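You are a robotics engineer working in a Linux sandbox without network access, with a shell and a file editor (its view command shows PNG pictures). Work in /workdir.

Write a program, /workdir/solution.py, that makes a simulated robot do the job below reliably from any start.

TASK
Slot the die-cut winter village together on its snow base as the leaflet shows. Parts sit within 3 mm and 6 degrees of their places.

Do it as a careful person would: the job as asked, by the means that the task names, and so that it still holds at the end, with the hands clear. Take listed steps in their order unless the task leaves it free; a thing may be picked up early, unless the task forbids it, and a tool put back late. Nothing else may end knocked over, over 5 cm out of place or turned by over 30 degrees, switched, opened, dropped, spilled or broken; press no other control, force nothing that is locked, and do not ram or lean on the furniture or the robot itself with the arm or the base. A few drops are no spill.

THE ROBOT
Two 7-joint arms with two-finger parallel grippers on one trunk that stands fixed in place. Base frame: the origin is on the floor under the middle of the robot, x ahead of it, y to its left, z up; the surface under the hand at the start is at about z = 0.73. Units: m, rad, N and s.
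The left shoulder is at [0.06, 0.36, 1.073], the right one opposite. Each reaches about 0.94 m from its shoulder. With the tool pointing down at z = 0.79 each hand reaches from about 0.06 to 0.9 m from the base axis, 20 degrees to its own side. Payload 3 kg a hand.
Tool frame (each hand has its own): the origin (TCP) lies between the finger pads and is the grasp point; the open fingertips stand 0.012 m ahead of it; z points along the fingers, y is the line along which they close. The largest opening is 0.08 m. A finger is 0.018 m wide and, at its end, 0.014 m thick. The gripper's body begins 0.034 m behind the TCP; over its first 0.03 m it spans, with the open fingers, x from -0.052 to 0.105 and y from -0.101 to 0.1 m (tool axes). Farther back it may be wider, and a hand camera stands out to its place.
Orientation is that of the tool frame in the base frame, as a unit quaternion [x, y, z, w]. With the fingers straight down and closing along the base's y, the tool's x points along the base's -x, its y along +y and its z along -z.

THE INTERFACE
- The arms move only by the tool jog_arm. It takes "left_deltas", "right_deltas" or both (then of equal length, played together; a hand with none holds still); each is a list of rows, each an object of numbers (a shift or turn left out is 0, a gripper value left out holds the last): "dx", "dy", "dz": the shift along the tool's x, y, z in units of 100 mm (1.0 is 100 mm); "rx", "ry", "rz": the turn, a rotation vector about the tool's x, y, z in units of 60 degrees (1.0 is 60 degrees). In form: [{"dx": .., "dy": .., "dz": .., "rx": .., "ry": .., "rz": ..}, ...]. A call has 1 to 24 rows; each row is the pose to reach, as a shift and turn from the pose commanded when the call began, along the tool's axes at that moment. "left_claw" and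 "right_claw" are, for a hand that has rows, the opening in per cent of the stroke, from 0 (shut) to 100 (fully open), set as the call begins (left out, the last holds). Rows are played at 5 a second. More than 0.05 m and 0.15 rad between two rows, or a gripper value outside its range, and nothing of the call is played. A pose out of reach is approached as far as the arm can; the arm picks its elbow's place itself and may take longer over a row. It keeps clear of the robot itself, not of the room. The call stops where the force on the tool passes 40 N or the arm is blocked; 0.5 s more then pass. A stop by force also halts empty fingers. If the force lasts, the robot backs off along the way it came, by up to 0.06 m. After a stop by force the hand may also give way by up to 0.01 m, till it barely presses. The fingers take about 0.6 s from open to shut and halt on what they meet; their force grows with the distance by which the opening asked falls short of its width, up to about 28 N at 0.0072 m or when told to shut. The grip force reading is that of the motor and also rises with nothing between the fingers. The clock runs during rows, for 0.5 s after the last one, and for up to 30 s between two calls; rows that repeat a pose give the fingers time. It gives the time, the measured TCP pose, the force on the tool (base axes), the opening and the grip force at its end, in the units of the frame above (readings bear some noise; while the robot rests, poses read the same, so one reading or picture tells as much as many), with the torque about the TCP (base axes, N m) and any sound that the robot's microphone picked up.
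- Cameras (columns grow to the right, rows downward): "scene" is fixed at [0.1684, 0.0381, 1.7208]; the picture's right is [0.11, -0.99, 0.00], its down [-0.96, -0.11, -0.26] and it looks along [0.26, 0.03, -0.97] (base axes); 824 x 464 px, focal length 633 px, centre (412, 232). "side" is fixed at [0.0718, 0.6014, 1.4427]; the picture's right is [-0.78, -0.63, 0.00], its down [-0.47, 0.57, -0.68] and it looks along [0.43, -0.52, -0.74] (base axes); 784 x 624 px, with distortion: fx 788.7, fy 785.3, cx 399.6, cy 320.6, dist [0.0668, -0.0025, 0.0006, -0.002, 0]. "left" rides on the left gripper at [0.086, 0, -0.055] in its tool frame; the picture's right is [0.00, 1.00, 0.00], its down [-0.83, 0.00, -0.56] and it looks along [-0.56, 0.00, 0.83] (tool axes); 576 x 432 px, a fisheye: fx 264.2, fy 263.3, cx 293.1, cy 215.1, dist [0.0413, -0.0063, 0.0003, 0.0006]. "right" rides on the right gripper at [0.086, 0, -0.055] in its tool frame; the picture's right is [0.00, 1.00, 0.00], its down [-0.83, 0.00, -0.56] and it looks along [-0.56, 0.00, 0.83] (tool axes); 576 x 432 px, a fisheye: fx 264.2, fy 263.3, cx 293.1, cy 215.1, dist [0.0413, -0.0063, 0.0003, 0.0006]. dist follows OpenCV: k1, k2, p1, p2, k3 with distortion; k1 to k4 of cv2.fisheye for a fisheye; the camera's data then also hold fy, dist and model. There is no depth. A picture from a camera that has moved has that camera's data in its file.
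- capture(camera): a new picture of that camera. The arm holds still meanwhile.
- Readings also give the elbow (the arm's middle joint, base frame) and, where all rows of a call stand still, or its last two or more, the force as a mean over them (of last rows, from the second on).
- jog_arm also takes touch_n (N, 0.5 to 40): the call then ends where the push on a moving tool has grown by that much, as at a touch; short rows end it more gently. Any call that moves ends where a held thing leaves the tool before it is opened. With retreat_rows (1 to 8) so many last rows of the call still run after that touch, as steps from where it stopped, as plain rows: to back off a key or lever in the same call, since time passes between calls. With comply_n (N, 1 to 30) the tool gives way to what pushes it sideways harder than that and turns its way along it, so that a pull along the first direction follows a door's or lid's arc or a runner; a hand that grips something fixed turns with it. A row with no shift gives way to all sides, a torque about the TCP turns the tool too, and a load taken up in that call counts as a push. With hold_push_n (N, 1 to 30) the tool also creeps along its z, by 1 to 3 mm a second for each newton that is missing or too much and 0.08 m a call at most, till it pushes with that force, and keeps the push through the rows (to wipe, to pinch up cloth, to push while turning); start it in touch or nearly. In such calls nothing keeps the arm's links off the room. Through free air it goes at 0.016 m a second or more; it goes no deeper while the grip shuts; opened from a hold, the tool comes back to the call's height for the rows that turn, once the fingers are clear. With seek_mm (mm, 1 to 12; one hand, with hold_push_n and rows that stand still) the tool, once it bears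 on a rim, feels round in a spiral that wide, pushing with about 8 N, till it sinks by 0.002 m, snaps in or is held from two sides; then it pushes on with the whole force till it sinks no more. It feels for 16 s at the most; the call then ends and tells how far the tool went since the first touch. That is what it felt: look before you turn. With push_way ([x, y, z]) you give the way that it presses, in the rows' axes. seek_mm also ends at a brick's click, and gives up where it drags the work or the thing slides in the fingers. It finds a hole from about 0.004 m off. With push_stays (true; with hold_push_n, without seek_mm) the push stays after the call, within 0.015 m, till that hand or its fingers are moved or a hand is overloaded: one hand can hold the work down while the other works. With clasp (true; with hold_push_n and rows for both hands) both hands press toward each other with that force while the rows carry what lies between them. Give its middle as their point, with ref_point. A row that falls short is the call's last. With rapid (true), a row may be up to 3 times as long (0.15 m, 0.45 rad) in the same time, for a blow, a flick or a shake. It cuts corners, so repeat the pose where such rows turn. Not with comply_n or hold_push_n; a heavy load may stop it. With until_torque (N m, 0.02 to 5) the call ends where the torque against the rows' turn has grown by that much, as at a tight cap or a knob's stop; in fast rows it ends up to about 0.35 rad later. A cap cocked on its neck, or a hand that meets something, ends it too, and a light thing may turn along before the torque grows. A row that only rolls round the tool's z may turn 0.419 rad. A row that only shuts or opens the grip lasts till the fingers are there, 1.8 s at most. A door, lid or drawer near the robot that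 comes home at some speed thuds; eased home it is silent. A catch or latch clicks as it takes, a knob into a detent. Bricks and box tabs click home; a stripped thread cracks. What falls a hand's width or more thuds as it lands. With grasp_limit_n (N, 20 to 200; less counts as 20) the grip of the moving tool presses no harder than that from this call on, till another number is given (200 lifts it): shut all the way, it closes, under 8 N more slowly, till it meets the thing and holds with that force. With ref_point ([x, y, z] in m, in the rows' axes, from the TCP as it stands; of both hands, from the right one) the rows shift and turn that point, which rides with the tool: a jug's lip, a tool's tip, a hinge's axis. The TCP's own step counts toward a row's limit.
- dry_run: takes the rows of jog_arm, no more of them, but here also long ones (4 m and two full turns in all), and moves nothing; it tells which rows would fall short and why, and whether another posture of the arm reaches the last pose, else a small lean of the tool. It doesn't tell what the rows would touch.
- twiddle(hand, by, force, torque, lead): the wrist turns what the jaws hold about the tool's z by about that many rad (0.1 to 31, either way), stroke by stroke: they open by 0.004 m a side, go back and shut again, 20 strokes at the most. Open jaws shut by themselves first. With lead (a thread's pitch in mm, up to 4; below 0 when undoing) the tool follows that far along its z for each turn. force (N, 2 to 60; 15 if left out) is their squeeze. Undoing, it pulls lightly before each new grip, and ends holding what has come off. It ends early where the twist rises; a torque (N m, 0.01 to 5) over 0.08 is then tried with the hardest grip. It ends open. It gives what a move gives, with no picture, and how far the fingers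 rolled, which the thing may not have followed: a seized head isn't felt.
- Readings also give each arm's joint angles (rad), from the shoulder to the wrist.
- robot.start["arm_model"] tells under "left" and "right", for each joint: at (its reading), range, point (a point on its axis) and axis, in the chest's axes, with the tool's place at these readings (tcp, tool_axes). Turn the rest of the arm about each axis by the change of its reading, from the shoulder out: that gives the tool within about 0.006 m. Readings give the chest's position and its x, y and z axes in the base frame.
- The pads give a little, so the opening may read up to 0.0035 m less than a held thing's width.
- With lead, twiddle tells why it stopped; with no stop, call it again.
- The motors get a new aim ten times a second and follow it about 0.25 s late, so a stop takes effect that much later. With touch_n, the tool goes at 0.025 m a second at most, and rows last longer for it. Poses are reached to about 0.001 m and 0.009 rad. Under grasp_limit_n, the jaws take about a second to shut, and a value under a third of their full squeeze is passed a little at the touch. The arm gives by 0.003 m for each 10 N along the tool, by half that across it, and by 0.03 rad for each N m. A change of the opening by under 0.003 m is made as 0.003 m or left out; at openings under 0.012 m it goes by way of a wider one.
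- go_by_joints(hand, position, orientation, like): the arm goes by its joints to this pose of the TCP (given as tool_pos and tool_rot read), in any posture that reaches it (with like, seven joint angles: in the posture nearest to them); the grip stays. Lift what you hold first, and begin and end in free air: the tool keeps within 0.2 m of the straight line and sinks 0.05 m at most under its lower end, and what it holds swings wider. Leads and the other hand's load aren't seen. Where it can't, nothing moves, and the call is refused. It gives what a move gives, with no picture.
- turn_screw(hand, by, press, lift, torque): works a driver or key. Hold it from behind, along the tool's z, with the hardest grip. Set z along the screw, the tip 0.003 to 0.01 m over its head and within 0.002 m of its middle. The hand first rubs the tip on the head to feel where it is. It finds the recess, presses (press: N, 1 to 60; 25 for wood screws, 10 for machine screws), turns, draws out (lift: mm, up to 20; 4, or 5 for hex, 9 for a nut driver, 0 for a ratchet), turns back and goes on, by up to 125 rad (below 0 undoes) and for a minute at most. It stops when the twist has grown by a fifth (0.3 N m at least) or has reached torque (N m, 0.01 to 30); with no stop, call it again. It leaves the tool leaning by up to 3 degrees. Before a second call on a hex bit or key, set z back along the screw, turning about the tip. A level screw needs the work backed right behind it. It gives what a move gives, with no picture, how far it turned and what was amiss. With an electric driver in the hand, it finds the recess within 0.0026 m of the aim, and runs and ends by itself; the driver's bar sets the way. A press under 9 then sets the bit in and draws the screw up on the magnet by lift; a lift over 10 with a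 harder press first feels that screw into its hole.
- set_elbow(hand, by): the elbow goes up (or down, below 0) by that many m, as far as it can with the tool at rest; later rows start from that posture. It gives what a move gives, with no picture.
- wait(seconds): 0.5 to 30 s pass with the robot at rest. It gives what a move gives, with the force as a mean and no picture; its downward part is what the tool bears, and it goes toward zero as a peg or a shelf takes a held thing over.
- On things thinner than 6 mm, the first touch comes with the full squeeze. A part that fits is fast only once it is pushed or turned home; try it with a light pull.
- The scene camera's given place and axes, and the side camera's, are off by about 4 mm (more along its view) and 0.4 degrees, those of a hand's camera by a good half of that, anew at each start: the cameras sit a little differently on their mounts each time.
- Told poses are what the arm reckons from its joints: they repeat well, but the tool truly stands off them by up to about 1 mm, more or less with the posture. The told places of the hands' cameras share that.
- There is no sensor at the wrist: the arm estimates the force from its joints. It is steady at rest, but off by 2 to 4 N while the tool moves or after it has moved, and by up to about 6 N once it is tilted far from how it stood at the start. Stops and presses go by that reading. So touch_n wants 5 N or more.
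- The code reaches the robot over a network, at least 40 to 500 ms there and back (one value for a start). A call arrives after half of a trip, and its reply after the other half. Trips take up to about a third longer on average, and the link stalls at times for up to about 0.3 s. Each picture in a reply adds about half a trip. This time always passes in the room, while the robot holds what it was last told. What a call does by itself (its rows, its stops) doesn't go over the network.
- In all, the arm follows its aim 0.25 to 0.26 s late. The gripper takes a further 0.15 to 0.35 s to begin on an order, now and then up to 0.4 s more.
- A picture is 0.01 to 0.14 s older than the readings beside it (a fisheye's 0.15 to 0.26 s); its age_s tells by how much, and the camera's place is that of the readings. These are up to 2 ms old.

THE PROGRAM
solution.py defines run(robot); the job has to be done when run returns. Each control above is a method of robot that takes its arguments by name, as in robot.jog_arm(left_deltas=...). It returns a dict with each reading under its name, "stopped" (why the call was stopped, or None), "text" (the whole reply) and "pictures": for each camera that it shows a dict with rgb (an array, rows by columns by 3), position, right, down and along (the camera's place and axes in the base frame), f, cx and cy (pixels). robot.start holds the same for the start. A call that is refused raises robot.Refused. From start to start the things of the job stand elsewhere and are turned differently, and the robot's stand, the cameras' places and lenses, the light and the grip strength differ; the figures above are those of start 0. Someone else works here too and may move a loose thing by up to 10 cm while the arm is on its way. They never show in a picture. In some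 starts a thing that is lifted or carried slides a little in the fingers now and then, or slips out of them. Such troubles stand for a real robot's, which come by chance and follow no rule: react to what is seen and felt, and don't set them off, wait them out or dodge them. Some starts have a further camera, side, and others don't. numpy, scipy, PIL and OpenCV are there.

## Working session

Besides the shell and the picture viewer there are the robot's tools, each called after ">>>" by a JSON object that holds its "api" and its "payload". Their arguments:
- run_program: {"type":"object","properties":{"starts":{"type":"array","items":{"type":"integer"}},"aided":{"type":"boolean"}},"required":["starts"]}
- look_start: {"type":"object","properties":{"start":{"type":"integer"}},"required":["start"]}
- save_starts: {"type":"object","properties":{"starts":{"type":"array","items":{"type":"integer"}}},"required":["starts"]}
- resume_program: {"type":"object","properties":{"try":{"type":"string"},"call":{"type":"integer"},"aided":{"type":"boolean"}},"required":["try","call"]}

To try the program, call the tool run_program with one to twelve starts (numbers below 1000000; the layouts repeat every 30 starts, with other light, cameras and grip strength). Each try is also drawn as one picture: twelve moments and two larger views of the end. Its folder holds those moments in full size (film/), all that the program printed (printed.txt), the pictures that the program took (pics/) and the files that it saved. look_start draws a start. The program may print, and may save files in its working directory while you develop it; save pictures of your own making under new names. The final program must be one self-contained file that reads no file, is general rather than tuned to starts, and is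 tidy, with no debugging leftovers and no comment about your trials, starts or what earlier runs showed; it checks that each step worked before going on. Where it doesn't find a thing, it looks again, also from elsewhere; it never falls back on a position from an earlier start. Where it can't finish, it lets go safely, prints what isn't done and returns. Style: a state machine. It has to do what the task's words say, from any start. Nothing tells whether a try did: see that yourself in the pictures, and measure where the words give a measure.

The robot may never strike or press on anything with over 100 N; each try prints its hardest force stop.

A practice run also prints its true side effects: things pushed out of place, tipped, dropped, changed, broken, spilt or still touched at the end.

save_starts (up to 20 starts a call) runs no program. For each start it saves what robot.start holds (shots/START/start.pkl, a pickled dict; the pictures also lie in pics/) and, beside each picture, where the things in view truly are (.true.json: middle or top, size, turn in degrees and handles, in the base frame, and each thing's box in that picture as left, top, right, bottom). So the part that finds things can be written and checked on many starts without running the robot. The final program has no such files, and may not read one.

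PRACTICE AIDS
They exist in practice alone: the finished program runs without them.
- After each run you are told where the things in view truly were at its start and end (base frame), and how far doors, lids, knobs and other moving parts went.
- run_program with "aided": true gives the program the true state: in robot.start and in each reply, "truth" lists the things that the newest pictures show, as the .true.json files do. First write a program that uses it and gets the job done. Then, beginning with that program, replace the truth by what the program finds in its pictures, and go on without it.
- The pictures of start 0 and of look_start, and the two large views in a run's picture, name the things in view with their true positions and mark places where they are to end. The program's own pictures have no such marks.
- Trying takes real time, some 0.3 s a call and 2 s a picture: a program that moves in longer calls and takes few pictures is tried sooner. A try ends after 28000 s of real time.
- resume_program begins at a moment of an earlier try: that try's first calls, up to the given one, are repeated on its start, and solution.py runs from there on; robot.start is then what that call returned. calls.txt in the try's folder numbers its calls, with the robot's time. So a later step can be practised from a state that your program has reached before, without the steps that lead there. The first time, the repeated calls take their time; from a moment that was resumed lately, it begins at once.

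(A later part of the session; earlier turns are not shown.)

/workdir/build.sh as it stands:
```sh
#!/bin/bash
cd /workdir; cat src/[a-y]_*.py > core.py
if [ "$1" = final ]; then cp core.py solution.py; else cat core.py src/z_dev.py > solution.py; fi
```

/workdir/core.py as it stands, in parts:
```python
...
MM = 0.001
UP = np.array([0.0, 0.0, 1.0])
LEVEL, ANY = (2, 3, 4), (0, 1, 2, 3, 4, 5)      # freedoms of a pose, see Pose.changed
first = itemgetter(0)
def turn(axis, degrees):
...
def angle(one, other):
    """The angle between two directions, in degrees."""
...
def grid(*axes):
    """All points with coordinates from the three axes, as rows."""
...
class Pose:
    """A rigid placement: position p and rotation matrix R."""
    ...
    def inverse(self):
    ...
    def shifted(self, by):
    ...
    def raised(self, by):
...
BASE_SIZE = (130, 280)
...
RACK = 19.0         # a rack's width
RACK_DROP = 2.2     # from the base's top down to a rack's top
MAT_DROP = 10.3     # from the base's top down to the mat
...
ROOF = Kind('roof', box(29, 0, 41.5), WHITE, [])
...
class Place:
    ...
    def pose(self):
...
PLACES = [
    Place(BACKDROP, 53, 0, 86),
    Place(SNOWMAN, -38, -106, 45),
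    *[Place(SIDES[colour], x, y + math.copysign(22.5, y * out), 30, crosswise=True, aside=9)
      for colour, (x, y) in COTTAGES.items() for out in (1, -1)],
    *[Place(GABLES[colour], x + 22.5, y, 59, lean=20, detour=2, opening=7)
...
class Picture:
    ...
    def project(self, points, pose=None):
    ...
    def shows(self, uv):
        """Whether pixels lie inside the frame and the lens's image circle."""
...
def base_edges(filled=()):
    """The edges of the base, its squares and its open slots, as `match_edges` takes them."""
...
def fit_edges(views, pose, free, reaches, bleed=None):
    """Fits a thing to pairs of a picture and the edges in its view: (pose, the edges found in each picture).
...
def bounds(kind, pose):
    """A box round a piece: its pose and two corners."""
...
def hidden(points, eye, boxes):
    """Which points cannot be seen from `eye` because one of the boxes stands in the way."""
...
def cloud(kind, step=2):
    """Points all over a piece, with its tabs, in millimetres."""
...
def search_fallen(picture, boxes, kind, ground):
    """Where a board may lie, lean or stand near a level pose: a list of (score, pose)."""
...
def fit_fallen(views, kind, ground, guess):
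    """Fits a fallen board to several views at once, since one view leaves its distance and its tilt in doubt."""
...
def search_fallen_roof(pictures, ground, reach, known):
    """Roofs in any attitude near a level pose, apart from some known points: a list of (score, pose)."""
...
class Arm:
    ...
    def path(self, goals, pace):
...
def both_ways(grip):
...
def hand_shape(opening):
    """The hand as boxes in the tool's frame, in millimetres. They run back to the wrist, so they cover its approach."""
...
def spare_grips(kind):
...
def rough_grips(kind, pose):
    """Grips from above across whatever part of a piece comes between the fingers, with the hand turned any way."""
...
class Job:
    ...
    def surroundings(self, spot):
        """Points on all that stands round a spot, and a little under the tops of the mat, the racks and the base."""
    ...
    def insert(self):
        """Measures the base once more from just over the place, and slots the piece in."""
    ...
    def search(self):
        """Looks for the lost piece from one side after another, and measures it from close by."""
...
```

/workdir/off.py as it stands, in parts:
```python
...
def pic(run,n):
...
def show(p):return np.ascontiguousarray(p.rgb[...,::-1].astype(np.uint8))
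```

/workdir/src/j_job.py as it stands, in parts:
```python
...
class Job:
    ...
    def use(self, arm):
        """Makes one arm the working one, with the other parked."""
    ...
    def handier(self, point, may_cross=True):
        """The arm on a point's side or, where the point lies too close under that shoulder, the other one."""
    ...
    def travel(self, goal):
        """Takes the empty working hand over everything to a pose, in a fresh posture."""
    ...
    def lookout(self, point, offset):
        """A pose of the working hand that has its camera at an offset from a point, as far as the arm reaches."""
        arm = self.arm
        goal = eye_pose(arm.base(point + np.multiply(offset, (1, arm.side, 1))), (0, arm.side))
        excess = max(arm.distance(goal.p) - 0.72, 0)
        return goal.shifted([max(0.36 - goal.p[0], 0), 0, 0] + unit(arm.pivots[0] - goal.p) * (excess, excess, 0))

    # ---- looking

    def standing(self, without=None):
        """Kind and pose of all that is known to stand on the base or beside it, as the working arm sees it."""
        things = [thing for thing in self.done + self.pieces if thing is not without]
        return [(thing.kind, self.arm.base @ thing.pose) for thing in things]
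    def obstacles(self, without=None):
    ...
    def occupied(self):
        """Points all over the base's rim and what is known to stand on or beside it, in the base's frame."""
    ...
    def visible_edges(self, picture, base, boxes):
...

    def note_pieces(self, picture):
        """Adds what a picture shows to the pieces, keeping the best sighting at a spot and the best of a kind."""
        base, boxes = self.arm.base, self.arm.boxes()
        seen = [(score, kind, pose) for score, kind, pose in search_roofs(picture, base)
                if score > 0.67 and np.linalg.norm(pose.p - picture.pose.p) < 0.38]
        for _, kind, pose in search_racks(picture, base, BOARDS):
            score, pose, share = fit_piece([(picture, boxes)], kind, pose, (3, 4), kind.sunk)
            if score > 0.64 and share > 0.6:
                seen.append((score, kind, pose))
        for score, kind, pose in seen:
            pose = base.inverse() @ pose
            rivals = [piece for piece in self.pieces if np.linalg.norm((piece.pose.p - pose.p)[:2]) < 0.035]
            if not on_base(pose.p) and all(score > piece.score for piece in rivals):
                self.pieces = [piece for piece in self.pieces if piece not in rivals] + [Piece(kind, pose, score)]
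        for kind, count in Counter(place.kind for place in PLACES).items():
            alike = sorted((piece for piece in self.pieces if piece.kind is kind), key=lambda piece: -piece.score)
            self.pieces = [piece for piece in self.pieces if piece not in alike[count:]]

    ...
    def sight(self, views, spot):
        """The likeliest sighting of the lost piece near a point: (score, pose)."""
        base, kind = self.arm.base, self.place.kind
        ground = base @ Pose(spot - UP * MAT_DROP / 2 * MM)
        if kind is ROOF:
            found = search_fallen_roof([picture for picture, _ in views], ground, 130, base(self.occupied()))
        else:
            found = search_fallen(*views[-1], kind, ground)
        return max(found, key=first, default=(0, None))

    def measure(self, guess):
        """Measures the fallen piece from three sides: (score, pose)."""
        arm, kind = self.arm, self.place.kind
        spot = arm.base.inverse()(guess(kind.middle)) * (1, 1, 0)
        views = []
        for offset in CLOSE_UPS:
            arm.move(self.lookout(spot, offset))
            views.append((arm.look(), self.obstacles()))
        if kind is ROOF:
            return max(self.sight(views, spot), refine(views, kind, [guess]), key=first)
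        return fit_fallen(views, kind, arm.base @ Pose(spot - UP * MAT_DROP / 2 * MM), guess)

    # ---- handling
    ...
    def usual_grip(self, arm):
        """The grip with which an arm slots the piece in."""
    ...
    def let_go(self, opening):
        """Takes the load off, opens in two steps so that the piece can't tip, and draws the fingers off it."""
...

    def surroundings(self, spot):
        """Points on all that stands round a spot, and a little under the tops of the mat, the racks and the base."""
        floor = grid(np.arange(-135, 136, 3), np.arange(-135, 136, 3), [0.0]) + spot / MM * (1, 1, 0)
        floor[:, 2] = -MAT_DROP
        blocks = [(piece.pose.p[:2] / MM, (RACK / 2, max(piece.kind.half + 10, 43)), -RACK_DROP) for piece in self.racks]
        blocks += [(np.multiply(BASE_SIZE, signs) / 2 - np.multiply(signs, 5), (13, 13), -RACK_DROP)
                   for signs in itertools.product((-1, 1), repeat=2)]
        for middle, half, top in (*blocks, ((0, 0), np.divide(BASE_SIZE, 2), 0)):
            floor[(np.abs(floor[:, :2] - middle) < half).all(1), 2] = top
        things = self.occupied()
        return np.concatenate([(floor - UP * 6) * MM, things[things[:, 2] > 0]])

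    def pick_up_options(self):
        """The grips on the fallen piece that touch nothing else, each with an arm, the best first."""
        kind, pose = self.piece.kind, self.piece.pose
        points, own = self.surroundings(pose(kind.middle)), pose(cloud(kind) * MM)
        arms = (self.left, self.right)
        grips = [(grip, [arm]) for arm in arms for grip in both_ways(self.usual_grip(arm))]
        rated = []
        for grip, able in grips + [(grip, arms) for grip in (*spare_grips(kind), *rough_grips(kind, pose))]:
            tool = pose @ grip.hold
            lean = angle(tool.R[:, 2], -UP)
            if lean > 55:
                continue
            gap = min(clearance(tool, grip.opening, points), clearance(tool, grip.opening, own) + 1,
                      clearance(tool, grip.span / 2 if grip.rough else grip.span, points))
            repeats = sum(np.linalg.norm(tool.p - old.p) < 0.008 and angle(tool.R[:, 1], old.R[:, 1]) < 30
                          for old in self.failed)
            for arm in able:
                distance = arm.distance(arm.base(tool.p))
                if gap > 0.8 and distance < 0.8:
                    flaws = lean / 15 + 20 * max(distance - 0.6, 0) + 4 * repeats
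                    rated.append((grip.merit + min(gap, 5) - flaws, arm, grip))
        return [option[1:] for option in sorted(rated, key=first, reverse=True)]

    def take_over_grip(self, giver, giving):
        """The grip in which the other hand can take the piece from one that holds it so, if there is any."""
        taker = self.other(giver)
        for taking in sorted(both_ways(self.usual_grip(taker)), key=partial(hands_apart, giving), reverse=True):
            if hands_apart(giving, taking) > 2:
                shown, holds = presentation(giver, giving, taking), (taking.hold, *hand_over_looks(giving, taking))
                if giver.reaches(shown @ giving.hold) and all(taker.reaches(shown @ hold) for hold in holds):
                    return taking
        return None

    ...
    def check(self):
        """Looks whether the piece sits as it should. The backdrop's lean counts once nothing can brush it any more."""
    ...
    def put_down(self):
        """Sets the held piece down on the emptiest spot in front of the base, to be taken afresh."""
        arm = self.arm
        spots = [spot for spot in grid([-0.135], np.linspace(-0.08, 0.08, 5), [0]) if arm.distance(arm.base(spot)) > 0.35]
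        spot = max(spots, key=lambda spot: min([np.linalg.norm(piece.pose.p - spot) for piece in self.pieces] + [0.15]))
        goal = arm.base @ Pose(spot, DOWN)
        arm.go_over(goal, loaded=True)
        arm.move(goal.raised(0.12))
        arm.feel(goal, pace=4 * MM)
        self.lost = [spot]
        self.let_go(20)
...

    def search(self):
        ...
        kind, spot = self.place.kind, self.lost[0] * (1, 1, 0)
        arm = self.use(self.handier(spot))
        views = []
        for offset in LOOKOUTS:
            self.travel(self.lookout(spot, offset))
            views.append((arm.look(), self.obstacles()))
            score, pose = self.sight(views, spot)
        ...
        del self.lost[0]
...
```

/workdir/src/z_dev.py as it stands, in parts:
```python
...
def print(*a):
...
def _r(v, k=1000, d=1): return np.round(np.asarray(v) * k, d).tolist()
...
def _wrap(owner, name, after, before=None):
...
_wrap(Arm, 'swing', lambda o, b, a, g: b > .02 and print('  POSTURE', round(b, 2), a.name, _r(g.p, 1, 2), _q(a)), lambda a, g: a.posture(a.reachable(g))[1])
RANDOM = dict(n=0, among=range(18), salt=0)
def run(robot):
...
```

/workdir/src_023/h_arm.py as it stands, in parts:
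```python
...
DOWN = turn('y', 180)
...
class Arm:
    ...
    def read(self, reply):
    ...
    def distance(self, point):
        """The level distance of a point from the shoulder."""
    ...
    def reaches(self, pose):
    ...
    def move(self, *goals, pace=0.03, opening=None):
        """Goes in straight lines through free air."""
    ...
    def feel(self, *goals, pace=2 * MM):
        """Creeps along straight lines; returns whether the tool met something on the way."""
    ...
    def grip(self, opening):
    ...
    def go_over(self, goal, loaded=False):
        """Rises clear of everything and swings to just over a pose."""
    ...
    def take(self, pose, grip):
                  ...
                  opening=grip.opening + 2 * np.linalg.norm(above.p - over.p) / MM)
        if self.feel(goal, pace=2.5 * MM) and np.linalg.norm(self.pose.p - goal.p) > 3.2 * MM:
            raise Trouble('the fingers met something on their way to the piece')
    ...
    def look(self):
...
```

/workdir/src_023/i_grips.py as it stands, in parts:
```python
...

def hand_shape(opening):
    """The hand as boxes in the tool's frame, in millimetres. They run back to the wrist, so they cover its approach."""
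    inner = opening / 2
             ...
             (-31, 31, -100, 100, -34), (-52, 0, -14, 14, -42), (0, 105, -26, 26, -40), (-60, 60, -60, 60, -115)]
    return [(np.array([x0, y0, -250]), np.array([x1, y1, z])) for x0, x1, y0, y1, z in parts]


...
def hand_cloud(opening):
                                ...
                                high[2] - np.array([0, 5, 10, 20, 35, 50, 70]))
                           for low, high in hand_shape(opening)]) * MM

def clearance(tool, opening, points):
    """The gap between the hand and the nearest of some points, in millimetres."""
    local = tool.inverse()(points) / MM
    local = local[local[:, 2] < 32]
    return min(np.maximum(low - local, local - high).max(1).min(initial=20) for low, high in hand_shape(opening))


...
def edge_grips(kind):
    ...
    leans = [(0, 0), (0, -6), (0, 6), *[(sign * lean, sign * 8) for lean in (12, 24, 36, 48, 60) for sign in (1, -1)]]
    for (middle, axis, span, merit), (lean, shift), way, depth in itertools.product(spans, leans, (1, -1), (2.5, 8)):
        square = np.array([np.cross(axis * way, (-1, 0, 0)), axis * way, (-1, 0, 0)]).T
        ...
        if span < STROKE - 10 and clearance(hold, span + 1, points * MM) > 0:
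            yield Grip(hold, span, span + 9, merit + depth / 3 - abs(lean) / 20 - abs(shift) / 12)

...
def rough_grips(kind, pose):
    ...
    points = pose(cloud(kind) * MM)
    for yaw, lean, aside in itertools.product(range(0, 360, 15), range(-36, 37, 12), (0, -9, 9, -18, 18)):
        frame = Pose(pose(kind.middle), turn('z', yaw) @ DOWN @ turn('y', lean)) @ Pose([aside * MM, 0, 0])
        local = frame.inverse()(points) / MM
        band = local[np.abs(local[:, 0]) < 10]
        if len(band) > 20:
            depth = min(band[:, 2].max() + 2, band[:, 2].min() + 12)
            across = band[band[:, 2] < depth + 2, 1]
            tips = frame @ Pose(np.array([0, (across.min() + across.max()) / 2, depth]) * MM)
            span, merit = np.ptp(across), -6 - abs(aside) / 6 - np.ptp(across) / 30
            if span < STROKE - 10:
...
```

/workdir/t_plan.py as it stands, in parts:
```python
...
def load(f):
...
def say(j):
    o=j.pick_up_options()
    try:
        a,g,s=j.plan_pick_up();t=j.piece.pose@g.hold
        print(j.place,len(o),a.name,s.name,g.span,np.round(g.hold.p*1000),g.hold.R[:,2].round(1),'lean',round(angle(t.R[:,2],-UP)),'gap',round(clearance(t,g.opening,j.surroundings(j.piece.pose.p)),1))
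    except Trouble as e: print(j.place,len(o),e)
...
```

```bash
cd /workdir && cat > /tmp/m.py <<'E'
import sys; sys.path.insert(0,'/workdir')
from off import *
def crop(run,n,pt,r=70,k=3):
    p=pic(run,n);im=cv2.copyMakeBorder(show(p),200,200,200,200,0);c=p.project(np.array(pt)).astype(int)+200
    return cv2.resize(im[c[1]-r:c[1]+r,c[0]-r:c[0]+r],None,fx=k,fy=k,interpolation=cv2.INTER_CUBIC)
if __name__=='__main__':
    rows=[[crop('024_start49',n,(.606,-.198,.755),80,2) for n in (38,39,40)]+[crop('024_start59',n,(.618,-.132,.755),80,2) for n in (80,)],[crop('024_start48',n,(.478,-.048,.79),80,2) for n in (41,42,44,45)]]
    cv2.imwrite('/tmp/a.png',np.vstack([np.hstack(r) for r in rows]))
E
python /tmp/m.py
```

```text
(no output)
```

View /tmp/a.png

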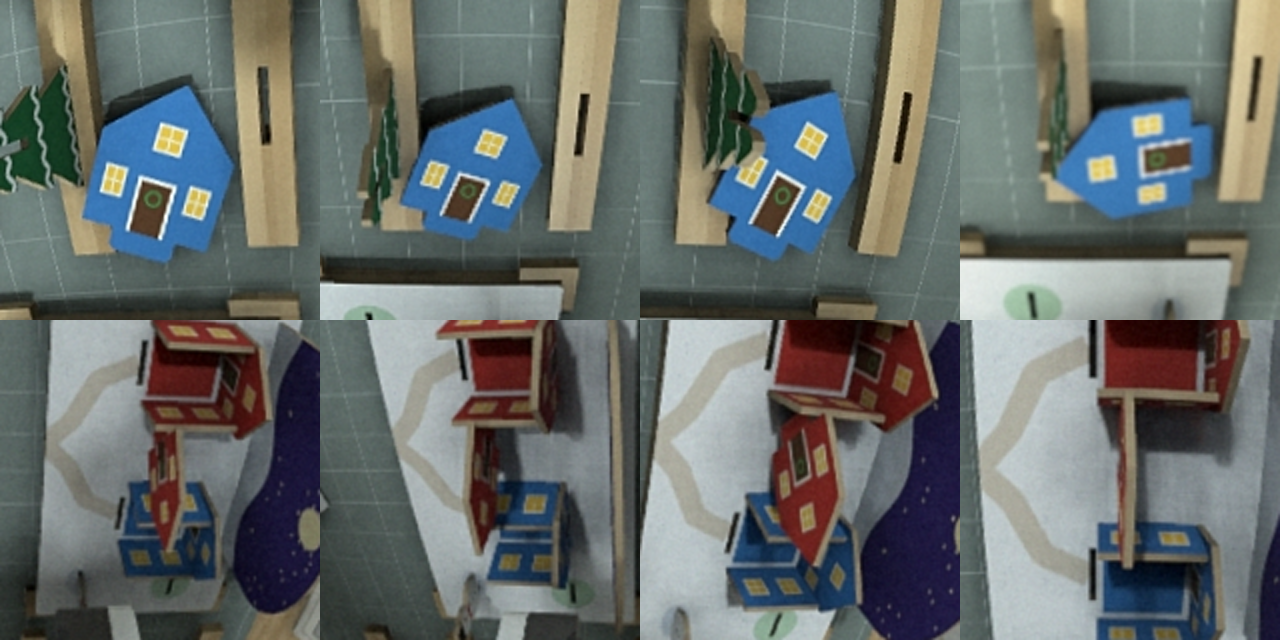

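```bash
cd /workdir && cat > /tmp/t4.py <<'E'
import sys; sys.path.insert(0,'/workdir')
from t_plan import *
import glob
for run,calls in (('024_start49',(213,262,278,294,310,344,376,392)),('024_start59',(192,480)),('024_start53',(101,138,181))):
    log={l[0]:l for l in pickle.load(open(f'runs/{run}/log.pkl','rb'))}
    for c in calls:
        f=max(g for g in glob.glob(f'runs/{run}/plan*.pkl') if int(g[-7:-4])<c);j=load(f)
        side='left' if run.endswith('53') else 'right';o=log[c][3]
        tool=j.left.base.inverse()@Pose(o[side+'_tool_pos'],Rotation.from_quat(o[side+'_tool_rot']).as_matrix());w=o[side+'_width']*1000
        pts=j.surroundings(j.piece.pose(j.piece.kind.middle));n=91*91
        floor=pts[:n]+UP*.006;res=[]
        for name,P in(('floor',floor),('things',pts[n:]),('own',j.piece.pose(cloud(j.piece.kind)*MM))):
            local=tool.inverse()(P)/MM;G=[np.maximum(lo-local,local-hi).max(1) for lo,hi in hand_shape(w)]
            k=int(np.argmin([x.min() for x in G]));i=G[k].argmin();res.append(f'{name} {G[k][i]:.1f} box{k} {np.round(P[i]*1000)} loc{np.round(local[i])}')
        print(run[-2:],c,*res,sep=' | ')
E
python /tmp/t4.py
```

```text
49 | 213 | floor -0.4 box3 [ -46. -158.  -10.] loc[ -8. -40.  12.] | things 1.8 box6 [ -66. -300.   54.] loc[-33.  92. -69.] | own 4.5 box0 [ -34. -227.   -6.] loc[-12.  29.   6.]
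49 | 262 | floor 0.2 box0 [   6. -138.    0.] loc[ 9. 44. 12.] | things 4.9 box6 [   5. -212.   51.] loc[-36. -20. -31.] | own 4.0 box3 [ -20. -204.    4.] loc[ -1. -26.  10.]
49 | 278 | floor 3.9 box3 [  19. -138.    0.] loc[-11. -44.  16.] | things 6.4 box7 [ -38. -115.   33.] loc[-49. -20. -37.] | own 10.2 box0 [ -32. -182.   -9.] loc[-19.  23.  22.]
49 | 294 | floor 4.2 box3 [  30. -138.    0.] loc[-12. -53.  16.] | things 7.4 box7 [ -38. -115.   30.] loc[-58. -21. -38.] | own 7.3 box0 [ -27. -194.   -4.] loc[-14.  26.  19.]
49 | 310 | floor 12.4 box3 [  48. -148.   -2.] loc[-21. -59.  22.] | things 16.6 box0 [   5. -223.   11.] loc[23. 16. 27.] | own 10.4 box3 [  21. -166.   -2.] loc[-19. -28.  22.]
49 | 344 | floor 2.8 box3 [   7. -140.    0.] loc[-11. -55.  11.] | things 8.4 box6 [ 22. -70.  32.] loc[ -39. -108.  -39.] | own 9.0 box0 [ -56. -194.    1.] loc[-18.  28.  20.]
49 | 376 | floor 2.5 box3 [ -50. -146.   -2.] loc[-10. -42.  14.] | things 5.7 box6 [ -66. -294.   40.] loc[  3. 106. -30.] | own 4.9 box0 [ -44. -216.   -2.] loc[-5. 28. 17.]
49 | 392 | floor 2.0 box0 [  -2. -176.   -2.] loc[-11.  26.  11.] | things 0.8 box6 [   5. -206.   38.] loc[-32.  33. -35.] | own 2.1 box3 [ -55. -177.    0.] loc[-11. -27.   8.]
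59 | 192 | floor -0.5 box3 [-114. -192.  -10.] loc[  7. -39.  11.] | things 4.1 box6 [ -38. -112.   48.] loc[-31.  72. -30.] | own 3.7 box3 [-111. -173.  -10.] loc[ 12. -21.  13.]
59 | 480 | floor 3.7 box3 [  11. -178.   -2.] loc[ -1. -22.  16.] | things 3.8 box6 [   5. -213.   54.] loc[ 34.  11. -30.] | own 2.9 box0 [ -21. -212.   -4.] loc[-12.  23.  13.]
53 | 101 | floor -0.8 box3 [ -94. -154.  -10.] loc[ -8. -27.  11.] | things 3.7 box6 [ -64. -219.   54.] loc[-35.  55. -31.] | own 3.7 box3 [ -81. -164.   -5.] loc[ -8. -10.  13.]
53 | 138 | floor 1.4 box0 [ -73. -179.   -2.] loc[-10.   8.  13.] | things 9.3 box7 [ -64. -219.   54.] loc[-61.  17. -33.] | own 5.2 box0 [ -77. -154.   -5.] loc[14.  3. 11.]
53 | 181 | floor -0.4 box0 [-156.   80.  -10.] loc[-8. 30. 12.] | things 27.4 box8 [-184.  -58.   20.] loc[132.  49. -14.] | own 3.5 box0 [-140.   71.  -11.] loc[ 0. 14. 14.]
```

```bash
cd /workdir && grep -H 'not where it was' runs/*/out.txt | cut -c1-140 | head; python - <<'E'
import re,glob,numpy as np
for f in sorted(glob.glob('runs/*/out.txt')):
    for l in open(f):
        m=re.search(r'locate (.*?) at .*moved (\[.*?\])',l)
        if m and np.linalg.norm(eval(m.group(2)))>(16 if 'roof' in l else 4): print(f[5:-8],l[:150].strip())
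E
ls runs | sed 's/.*start//' | sort -n | uniq | tr '\n' ' '; ls runs/024_start49; head -c 600 runs/024_start49/printed.txt
```

```text
runs/021_start36/out.txt:[738 p129 1595s] LOCATE: the backdrop is not where it was
0 1 2 3 4 5 7 10 16 18 27 29 36 38 39 41 42 43 44 45 48 49 51 53 58 59 calls.txt
film
film.png
log.pkl
out.txt
pics
plan209.pkl
plan225.pkl
plan241.pkl
plan258.pkl
plan274.pkl
plan290.pkl
plan306.pkl
plan322.pkl
plan340.pkl
plan356.pkl
plan372.pkl
plan388.pkl
plan404.pkl
plan420.pkl
printed.txt
solution.py
```

```bash
cd /workdir
python - <<'E'
def edit(p,*pairs):
    s=open(p).read()
    for a,b in pairs:
        assert s.count(a)==1,(a,s.count(a))
        s=s.replace(a,b)
    open(p,'w').write(s)
edit('src/i_grips.py',
 ('''itertools.product(spans, leans, (1, -1), (2.5, 8)):''','''itertools.product(spans, leans, (1, -1), (2, 4.5, 8)):'''),
 ('''merit + depth / 3 - abs(lean)''','''merit + math.sqrt(depth) - abs(lean)'''),
 ('''    for yaw, lean, aside in itertools.product(range(0, 360, 15), range(-36, 37, 12), (0, -9, 9, -18, 18)):
        frame = Pose(pose(kind.middle), turn('z', yaw) @ DOWN @ turn('y', lean)) @ Pose([aside * MM, 0, 0])
''','''    ways = itertools.product(range(0, 360, 15), range(-36, 37, 12), (0, -9, 9, -18, 18), (12, 5))
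    for yaw, lean, aside, bite in ways:
        frame = Pose(pose(kind.middle), turn('z', yaw) @ DOWN @ turn('y', lean)) @ Pose([aside * MM, 0, 0])
'''),
 ('''band[:, 2].min() + 12)''','''band[:, 2].min() + bite)'''),
 ('''span, merit = np.ptp(across), -6 - abs(aside) / 6 - np.ptp(across) / 30''','''span, merit = np.ptp(across), bite / 4 - 9 - abs(aside) / 6 - np.ptp(across) / 30'''),
)
edit('src/h_arm.py',('np.linalg.norm(self.pose.p - goal.p) > 3.2 * MM','np.linalg.norm(self.pose.p - goal.p) > 4.5 * MM'))
edit('src/j_job.py',
 ('''        ground = base @ Pose(spot - UP * MAT_DROP / 2 * MM)
        if kind is ROOF:
            found = search_fallen_roof([picture for picture, _ in views], ground, 130, base(self.occupied()))
        else:
            found = search_fallen(*views[-1], kind, ground)
        return max(found, key=first, default=(0, None))
''','''        grounds = [base @ Pose(spot + UP * level * MM) for level in LEVELS]
        if kind is ROOF:
            found = search_fallen_roof([picture for picture, _ in views], grounds[0], 130, base(self.occupied()))
        else:
            eye = views[-1][0].pose.p
            others = [pose(kind.middle) - eye for other, pose in self.standing() if other is kind]
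            found = [(score, pose) for ground in grounds for score, pose in search_fallen(*views[-1], kind, ground)
                     if all(angle(pose(kind.middle) - eye, other) > 2.5 for other in others)]
        return max(found, key=first, default=(0, None))
'''),
 ('''        return fit_fallen(views, kind, arm.base @ Pose(spot - UP * MAT_DROP / 2 * MM), guess)
''','''        lowest = guess(cloud(kind) * MM)[:, 2].min() - arm.base.p[2]
        return fit_fallen(views, kind, arm.base @ Pose(spot + UP * max(lowest, LEVELS[0] * MM)), guess)
'''),
 ('''AREAS = ''','''LEVELS = (-5, 28)       # on which a fallen piece may lie: the mat, a rack or the base, and the cottages' walls
AREAS = '''),
 ('''    def note_pieces(self, picture):''','''    def follow_mat(self):
        """Looks whether the mat has been shoved, with the base and the racks on it, and tells both arms if so."""
        arm = self.arm
        self.travel(self.lookout(np.zeros(3), (-0.08, 0.03, 0.23)))
        picture, steps = arm.look(), np.linspace(-0.024, 0.024, 7)
        views = [(picture, self.visible_edges(picture, arm.base, self.obstacles()))]
        fits = [fit_edges(views, arm.base.shifted(by), LEVEL, (8, 4, 2), arm.bleed) for by in grid(steps, steps, [0])]
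        base, (match,) = max(fits, key=lambda fit: len(fit[1][0].edges))
        if len(match.edges) > 0.6 * len(views[0][1]) and np.linalg.norm(base.p - arm.base.p) > 2 * MM:
            shove = base @ arm.base.inverse()
            self.left.base, self.right.base = shove @ self.left.base, shove @ self.right.base

    def note_pieces(self, picture):'''),
 ('''        arm = self.use(self.handier(spot))
        views = []
''','''        arm = self.use(self.handier(spot))
        if self.failed:
            self.follow_mat()
        views = []
'''),
 ('''(floor - UP * 6) * MM''','''(floor - UP * 3) * MM'''),
 ('''        arm = self.arm
        spots = [spot for spot in grid([-0.135], np.linspace(-0.08, 0.08, 5), [0]) if arm.distance(arm.base(spot)) > 0.35]
        spot = max(spots, key=lambda spot: min([np.linalg.norm(piece.pose.p - spot) for piece in self.pieces] + [0.15]))
        goal = arm.base @ Pose(spot, DOWN)
        arm.go_over(goal, loaded=True)
        arm.move(goal.raised(0.12))
        arm.feel(goal, pace=4 * MM)
        self.lost = [spot]
        self.let_go(20)
''','''        arm, grip, points = self.arm, self.grip, self.occupied()

        def merit(tool):
            room = min(np.linalg.norm(points - tool.p, axis=1).min() / MM, 60)
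            gap = min(clearance(tool, grip.span + 20, points), clearance(Pose(tool.p, DOWN), 60, points), 10)
            return room / 3 + 2 * gap + 6 * (tool @ grip.hold.inverse()).R[0, 2]

        spots = grid((-0.12, -0.15), np.linspace(-0.1, 0.1, 9), [0])
        tools = sorted((Pose(spot, turn('z', yaw) @ DOWN) for spot in spots for yaw in (0, 90, -90)), key=merit)
        tool = next((tool for tool in tools[::-1] if arm.reaches(arm.base @ tool)), tools[-1])
        arm.go_over(arm.base @ tool, loaded=True)
        arm.move((arm.base @ tool).raised(0.12))
        arm.feel(arm.base @ tool, pace=4 * MM)
        self.lost = [tool.p]
        self.let_go(20)
'''),
 ('''"""Sets the held piece down on the emptiest spot in front of the base, to be taken afresh."""''','''"""Sets the held piece down in front of the base, where and how there is most room to take it afresh."""'''),
)
edit('src/z_dev.py',("RANDOM = dict","_wrap(Job, 'follow_mat', lambda o, b, j: j.arm.base is not b and print('SHOVED', _r(j.arm.base.p - b.p)), lambda j: j.arm.base)\nRANDOM = dict"))
E
./build.sh; time python t_plan.py runs/024_start{49,59,53}/plan*.pkl | cut -c1-150
```

```text
Still running in the background as job /tmp/bash_jobs.1000/1e6a5d2feb8c (pid 6699).
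```

```bash
cd /workdir; J=/tmp/bash_jobs.1000/1e6a5d2feb8c; cat $J/rc 2>/dev/null; cat $J/stdout | head -50; tail -5 $J/stderr
```

```text
(no output)
```

```bash
cd /workdir && kill -- -$(cat /tmp/bash_jobs.1000/1e6a5d2feb8c/pid) 2>/dev/null; python - <<'E'
p='src/i_grips.py';s=open(p).read()
a='''    local = tool.inverse()(points) / MM
    local = local[local[:, 2] < 32]
    return min(np.maximum(low - local, local - high).max(1).min(initial=20) for low, high in hand_shape(opening))
'''
b='''    local = (tool.R.T @ (points - tool.p).T) / MM
    x, y, z = local
    local = local[:, (z < -14) | ((z < 32) & (np.abs(x) < 31) & (np.abs(y) < opening / 2 + 47))]
    low, high = hand_shape(opening)[..., None]
    return np.maximum(low - local, local - high).max(1).min(initial=20)
'''
assert a in s;s=s.replace(a,b)
a='''def hand_shape(opening):
    """The hand as boxes in the tool's frame, in millimetres. They run back to the wrist, so they cover its approach."""'''
b='''@lru_cache(maxsize=256)
def hand_shape(opening):
    """Low and high corners of boxes round the hand, in millimetres. They run far back, so they cover its approach."""'''
assert a in s;s=s.replace(a,b)
a='''    return [(np.array([x0, y0, -250]), np.array([x1, y1, z])) for x0, x1, y0, y1, z in parts]
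'''
b='''    return np.array([((x0, y0, -250), (x1, y1, z)) for x0, x1, y0, y1, z in parts]).swapaxes(0, 1)
'''
assert a in s;s=s.replace(a,b)
s=s.replace('for low, high in hand_shape(opening)]) * MM','for low, high in zip(*hand_shape(opening))]) * MM')
open(p,'w').write(s)
E
./build.sh; export OMP_NUM_THREADS=1 OPENBLAS_NUM_THREADS=1; timeout 300 python -m cProfile -s cumtime t_plan.py runs/024_start49/plan209.pkl runs/024_start59/plan440.pkl | head -24 | cut -c1-150
```

```text
blue gable at (26.5, -48) 10 right PUT_DOWN 58.2369883575422 [11.  7. 24.] [-1.  -0.2 -0.2] lean 24 gap 0.8
blue gable at (26.5, -48) 60 right PUT_DOWN 42.28689635806518 [12. -4. 26.] [-0.9  0.3  0.1] lean 24 gap 2.9
         2297151 function calls (2280187 primitive calls) in 82.902 seconds

   Ordered by: cumulative time

   ncalls  tottime  percall  cumtime  percall filename:lineno(function)
    532/1    0.008    0.000   82.907   82.907 {built-in method builtins.exec}
        1    0.000    0.000   82.907   82.907 t_plan.py:1(<module>)
        2    0.001    0.000   81.814   40.907 t_plan.py:10(say)
        4    0.558    0.140   81.638   20.409 core.py:1455(pick_up_options)
    27728   29.901    0.001   78.492    0.003 core.py:1080(clearance)
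   112118   48.233    0.000   48.233    0.000 {method 'reduce' of 'numpy.ufunc' objects}
    41586    0.079    0.000   47.810    0.001 {method 'max' of 'numpy.ndarray' objects}
    41586    0.035    0.000   47.732    0.001 _methods.py:41(_amax)
        2    0.000    0.000   39.194   19.597 core.py:1488(plan_pick_up)
       72    0.005    0.000    2.788    0.039 __init__.py:1(<module>)
        1    0.000    0.000    1.677    1.677 core.py:1118(spare_grips)
      663    0.029    0.000    1.661    0.003 core.py:1102(edge_grips)
    648/1    0.005    0.000    1.090    1.090 <frozen importlib._bootstrap>:1349(_find_and_load)
    646/1    0.004    0.000    1.090    1.090 <frozen importlib._bootstrap>:1304(_find_and_load_unlocked)
    619/1    0.003    0.000    1.090    1.090 <frozen importlib._bootstrap>:911(_load_unlocked)
    506/1    0.002    0.000    1.090    1.090 <frozen importlib._bootstrap_external>:1017(exec_module)
   1527/3    0.003    0.000    1.090    0.363 <frozen importlib._bootstrap>:480(_call_with_frames_removed)
```

```bash
cd /workdir && python - <<'E'
p='src/i_grips.py';s=open(p).read()
a='''    local = local[:, (z < -14) | ((z < 32) & (np.abs(x) < 31) & (np.abs(y) < opening / 2 + 47))]
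'''
b='''    local = local.compress((z < -14) | ((z < 32) & (np.abs(x) < 31) & (np.abs(y) < opening / 2 + 47)), axis=1)
'''
assert a in s;s=s.replace(a,b)
open(p,'w').write(s)
p='src/j_job.py';s=open(p).read()
a='''            if lean > 55:
                continue
            gap = min(clearance(tool, grip.opening, points), clearance(tool, grip.opening, own) + 1,
                      clearance(tool, grip.span / 2 if grip.rough else grip.span, points))
'''
b='''            gap = clearance(tool, grip.opening, points) if lean < 55 else 0
            if gap < 0.8:
                continue
            shut = grip.span / 2 if grip.rough else grip.span
            gap = min(gap, clearance(tool, shut, points), clearance(tool, grip.opening, own) + 1)
'''
assert a in s;s=s.replace(a,b)
open(p,'w').write(s)
p='t_plan.py';s=open(p).read()
s=s.replace("    o=j.pick_up_options()\n","    o=j.pick_up_options();j.pick_up_options=lambda:o\n").replace("g.span,np","round(g.span,1),'R'*g.rough,np")
open(p,'w').write(s)
E
./build.sh; export OMP_NUM_THREADS=1 OPENBLAS_NUM_THREADS=1; time timeout 500 python t_plan.py runs/024_start49/plan{209,274,340}.pkl runs/024_start59/plan{188,237,262,440}.pkl runs/024_start53/plan{096,114,151,177,252}.pkl runs/023_start3/plan367.pkl runs/023_start10/plan336.pkl
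```

```text
blue gable at (26.5, -48) 10 right PUT_DOWN 58.2 R [11.  7. 24.] [-1.  -0.2 -0.2] lean 24 gap 0.8
blue gable at (26.5, -48) 65 right PUT_DOWN 28.2 R [12.  3.  3.] [-0.9 -0.2  0.2] lean 24 gap 2.4
blue gable at (26.5, -48) 136 right PUT_DOWN 37.1 R [ 11. -10.  10.] [-1.   0.1  0.1] lean 0 gap 2.0
blue side at (4, -70.5) 86 right PUT_DOWN 41.0  [12.  0. 17.] [-0.8  0.  -0.6] lean 29 gap 1.7
blue side at (4, -70.5) 54 right PUT_DOWN 40.5  [10.  0. 12.] [-1.  0.  0.] lean 0 gap 1.6
blue side at (4, -70.5) 196 left PUT_DOWN 40.5  [10.  0. 12.] [-1.  0.  0.] lean 0 gap 1.3
blue gable at (26.5, -48) 60 right PUT_DOWN 42.3 R [12. -4. 26.] [-0.9  0.3  0.1] lean 24 gap 2.9
snowman at (-38, -106) 246 left PUT_DOWN 18.4 R [ 9.  4. 35.] [-0.7 -0.1 -0.7] lean 36 gap 5.2
snowman at (-38, -106) 420 left PUT_DOWN 11.7 R [ 4. 10. 32.] [-0.6 -0.6 -0.5] lean 12 gap 5.4
snowman at (-38, -106) 20 left PUT_DOWN 23.9 R [10. -1. 33.] [-1. -0. -0.] lean 0 gap 1.8
snowman at (-38, -106) 140 left PUT_DOWN 30.0 R [ 9. 15.  4.] [-1.  -0.1  0. ] lean 0 gap 1.9
red side at (4, 70.5) 24 left PUT_DOWN 51.4 R [11. -3. 20.] [-0.9  0.3 -0.3] lean 12 gap 4.9
forked fir half at (26, -112) 122 right PUT_DOWN 35.6 R [12. -1. 35.] [-0.9 -0.1 -0.3] lean 12 gap 3.9
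forked fir half at (26, -112) 309 right PUT_DOWN 26.0  [10.  0. 47.] [-1.  0.  0.] lean 21 gap 5.2
real	0m33.490s
user	0m20.792s
sys	0m12.381s
```

```bash
cd /workdir && python - <<'E'
p='src/j_job.py';s=open(p).read()
i=s.index('    def surroundings(');k=s.index('    def take_over_grip(')
s=s[:i]+'''    def floor(self, piece):
        """Points round a fallen piece, so far under the tops of the mat, the racks and the base as a touch gives."""
        x, y, _ = piece.mean(0) / MM
        steps = np.arange(-135, 136, 3)
        floor = grid(x + steps, y + steps, [min(piece[:, 2].min() / MM, -MAT_DROP) - 5])
        blocks = [(rack.pose.p[:2] / MM, (RACK / 2, max(rack.kind.half + 10, 43)), -RACK_DROP) for rack in self.racks]
        blocks += [(np.multiply(signs, np.divide(BASE_SIZE, 2) - 5), (13, 13), -RACK_DROP)
                   for signs in itertools.product((-1, 1), repeat=2)]
        for middle, half, top in (*blocks, ((0, 0), np.divide(BASE_SIZE, 2), 0)):
            floor[(np.abs(floor[:, :2] - middle) < half).all(1), 2] = top - 3
        return floor * MM

    def pick_up_options(self):
        """The grips on the fallen piece that at worst graze something else, each with an arm, the best first."""
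        kind, pose, arms = self.piece.kind, self.piece.pose, (self.left, self.right)
        own, things = pose(cloud(kind) * MM), self.occupied()
        floor, things = self.floor(own), things[things[:, 2] > 0]
        grips = [(grip, [arm]) for arm in arms for grip in both_ways(self.usual_grip(arm))]
        rated = []
        for grip, able in grips + [(grip, arms) for grip in (*spare_grips(kind), *rough_grips(kind, pose))]:
            tool, shut = pose @ grip.hold, grip.span / 2 if grip.rough else grip.span
            lean = angle(tool.R[:, 2], -UP)
            gap = 7 if lean < 55 else 0
            for opening, points, graze in ((grip.opening, things, 2.5), (shut, things, 2.5), (grip.opening, own, 1),
                                           (grip.opening, floor, 0), (shut, floor, 0)):
                if gap > 0.8:
                    gap = min(gap, clearance(tool, opening, points) + graze)
            for arm in able if gap > 0.8 else ():
                repeats = sum(np.linalg.norm(tool.p - old.p) < 0.008 and angle(tool.R[:, 1], old.R[:, 1]) < 30
                              for old in self.failed)
                distance = arm.distance(arm.base(tool.p))
                if distance < 0.8:
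                    flaws = lean / 15 + 20 * max(distance - 0.6, 0) + 4 * repeats
                    rated.append((grip.merit + gap - flaws, arm, grip))
        return [option[1:] for option in sorted(rated, key=first, reverse=True)]

'''+s[k:]
open(p,'w').write(s)
p='t_plan.py';s=open(p).read()
s=s.replace("round(clearance(t,g.opening,j.surroundings(j.piece.pose.p)),1)","round(clearance(t,g.opening,j.floor(j.piece.pose(cloud(j.piece.kind)*MM))),1),round(clearance(t,g.opening,(lambda p:p[p[:,2]>0])(j.occupied())),1)")
open(p,'w').write(s)
E
./build.sh; export OMP_NUM_THREADS=1 OPENBLAS_NUM_THREADS=1; time timeout 500 python t_plan.py runs/024_start49/plan{209,274,340}.pkl runs/024_start59/plan{188,237,262,440}.pkl runs/024_start53/plan{096,114,151,177,252}.pkl runs/023_start3/plan367.pkl runs/023_start10/plan336.pkl
```

```text
blue gable at (26.5, -48) 42 left HAND_OVER 24  [ 10.   0. -11.] [-1.  0.  0.] lean 10 gap 2.2 -0.9
blue gable at (26.5, -48) 127 right PUT_DOWN 58.4 R [11.  4. 19.] [-1.   0.   0.1] lean 12 gap 6.9 1.5
blue gable at (26.5, -48) 186 right PUT_DOWN 37.1 R [ 11. -10.  10.] [-1.   0.1  0.1] lean 0 gap 2.0 1.3
blue side at (4, -70.5) 180 right PUT_DOWN 41.0  [ 8.  0. 22.] [-1.  0.  0.] lean 9 gap 1.5 -0.6
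blue side at (4, -70.5) 130 right PUT_DOWN 40.5  [10.  0. 12.] [-1.  0.  0.] lean 0 gap 3.6 5.8
blue side at (4, -70.5) 366 left PUT_DOWN 40.5  [10.  0. 12.] [-1.  0.  0.] lean 0 gap 3.3 7.7
blue gable at (26.5, -48) 114 left HAND_OVER 24  [12.  0. -3.] [-0.9  0.   0.4] lean 35 gap 2.4 -0.3
snowman at (-38, -106) 362 left PUT_DOWN 18.0  [10.  0. 31.] [-1.  0.  0.] lean 27 gap 0.9 1.2
snowman at (-38, -106) 556 left PUT_DOWN 11.7 R [ 4. 10. 32.] [-0.6 -0.6 -0.5] lean 12 gap 5.3 10.2
snowman at (-38, -106) 86 left PUT_DOWN 18.0  [10.  0. 37.] [-1.  0.  0.] lean 0 gap 2.5 0.7
snowman at (-38, -106) 1722 left HAND_OVER 26.0  [10.  0. 11.] [-1.  0.  0.] lean 5 gap 2.1 20.0
red side at (4, 70.5) 42 left PUT_DOWN 51.4 R [11. -3. 20.] [-0.9  0.3 -0.3] lean 12 gap 8.4 4.9
forked fir half at (26, -112) 182 right PUT_DOWN 63.4 R [ 7.  1. 25.] [-1.  -0.1 -0.2] lean 12 gap 3.3 1.8
forked fir half at (26, -112) 391 right PUT_DOWN 26.0  [10.  0. 47.] [-1.  0.  0.] lean 21 gap 4.6 12.5
real	0m25.735s
user	0m18.928s
sys	0m6.661s
```

```bash
cd /workdir && cat > /tmp/t5.py <<'E'
import sys; sys.path.insert(0,'/workdir')
from off import *
import time
for run,ns,done in (('024_start49',(37,49,57,65,69,70),7),('024_start48',(41,44,46,50),8),('023_start3',(82,85,87),14),('023_start10',(79,89),15)):
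    for n in ns:
        p=pic(run,n);t=time.time();b=p.base
        boxes=[bounds(q.kind,b@q.pose) for q in PLACES[:done]]
        edges=base_edges(PLACES[:done]);pts=b(edges[:,0]);edges=edges[p.shows(p.project(pts))&~hidden(pts,p.pose.p,boxes)]
        steps=np.linspace(-.024,.024,7)
        fits=[fit_edges([(p,edges)],b.shifted(by),LEVEL,(8,4,2),0.3) for by in grid(steps,steps,[0])]
        fits.sort(key=lambda f:-len(f[1][0].edges));base,(m,)=fits[0]
        other=[f for f in fits if np.linalg.norm(f[0].p-base.p)>.002][:1]
        print(run,n,np.round(b.inverse()(p.pose.p)*1000),len(m.edges),len(edges),np.round((base.p-b.p)*1000,1),round(base.yaw-b.yaw,1),'2nd',[(len(f[1][0].edges),np.round((f[0].p-b.p)[:2]*1000)) for f in other],round(time.time()-t,1))
E
OMP_NUM_THREADS=1 timeout 500 python /tmp/t5.py
```

```text
024_start49 37 [ -44. -149.  240.] 325 375 [-1.2 -1.1  0. ] -0.1 2nd [(180, array([ -1., -17.]))] 3.1
024_start49 49 [ -98. -303.  239.] 189 325 [  1.9 -19.1   0. ] 0.5 2nd [(117, array([ 2., -5.]))] 2.8
024_start49 57 [ -78. -283.  240.] 228 323 [  2.6 -18.8   0. ] 0.5 2nd [(159, array([ 2., -6.]))] 3.1
024_start49 65 [ -78. -284.  240.] 231 322 [  3.  -19.1   0. ] 0.7 2nd [(160, array([ 3., -6.]))] 3.0
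024_start49 69 [ -72. -285.  240.] 230 320 [  2.3 -18.6   0. ] 0.6 2nd [(173, array([ 2., -6.]))] 3.0
024_start49 70 [ -95. -213.  175.] 196 308 [  2.6 -18.5   0. ] 0.4 2nd [(104, array([ 2., -6.]))] 3.1
024_start48 41 [-85. 148. 242.] 269 366 [-0.2  0.2  0. ] -0.2 2nd [(162, array([ -0., -16.]))] 3.0
024_start48 44 [-124.   88.  212.] 266 365 [-0.3  0.3  0. ] -0.1 2nd [(177, array([-0., -9.]))] 2.9
024_start48 46 [-127. -197.  240.] 210 352 [ 0.1 -1.   0. ] -0.0 2nd [(145, array([0., 7.]))] 3.0
024_start48 50 [-128.  -78.  220.] 254 371 [-0.2 -0.5  0. ] -0.1 2nd [(155, array([-0., 12.]))] 3.0
023_start3 82 [-104.  208.  242.] 138 171 [-0.7  0.3  0. ] -0.1 2nd [(106, array([-1., 27.]))] 2.7
023_start3 85 [-163.  148.  211.] 173 176 [-0.7  0.2  0. ] -0.0 2nd [(113, array([-1., 25.]))] 2.7
023_start3 87 [-174. -203.  243.] 159 182 [ 0.1 -0.7  0. ] 0.1 2nd [(112, array([ 0., 13.]))] 2.7
023_start10 79 [-54. 246. 245.] 150 177 [-1.4  0.4  0. ] -0.2 2nd [(124, array([-1., 29.]))] 2.9
023_start10 89 [ -35. -233.  241.] 152 177 [-1.2 -0.7  0. ] 0.2 2nd [(116, array([-1., 18.]))] 2.8
```

```bash
cd /workdir && sed -i 's/> 0.6 \* len(views\[0\]\[1\])/> 0.55 * len(views[0][1])/' src/j_job.py && ./build.sh && echo "RANDOM.update(n=3)" >> solution.py && cp -r src src_025
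```

```text
(no output)
```

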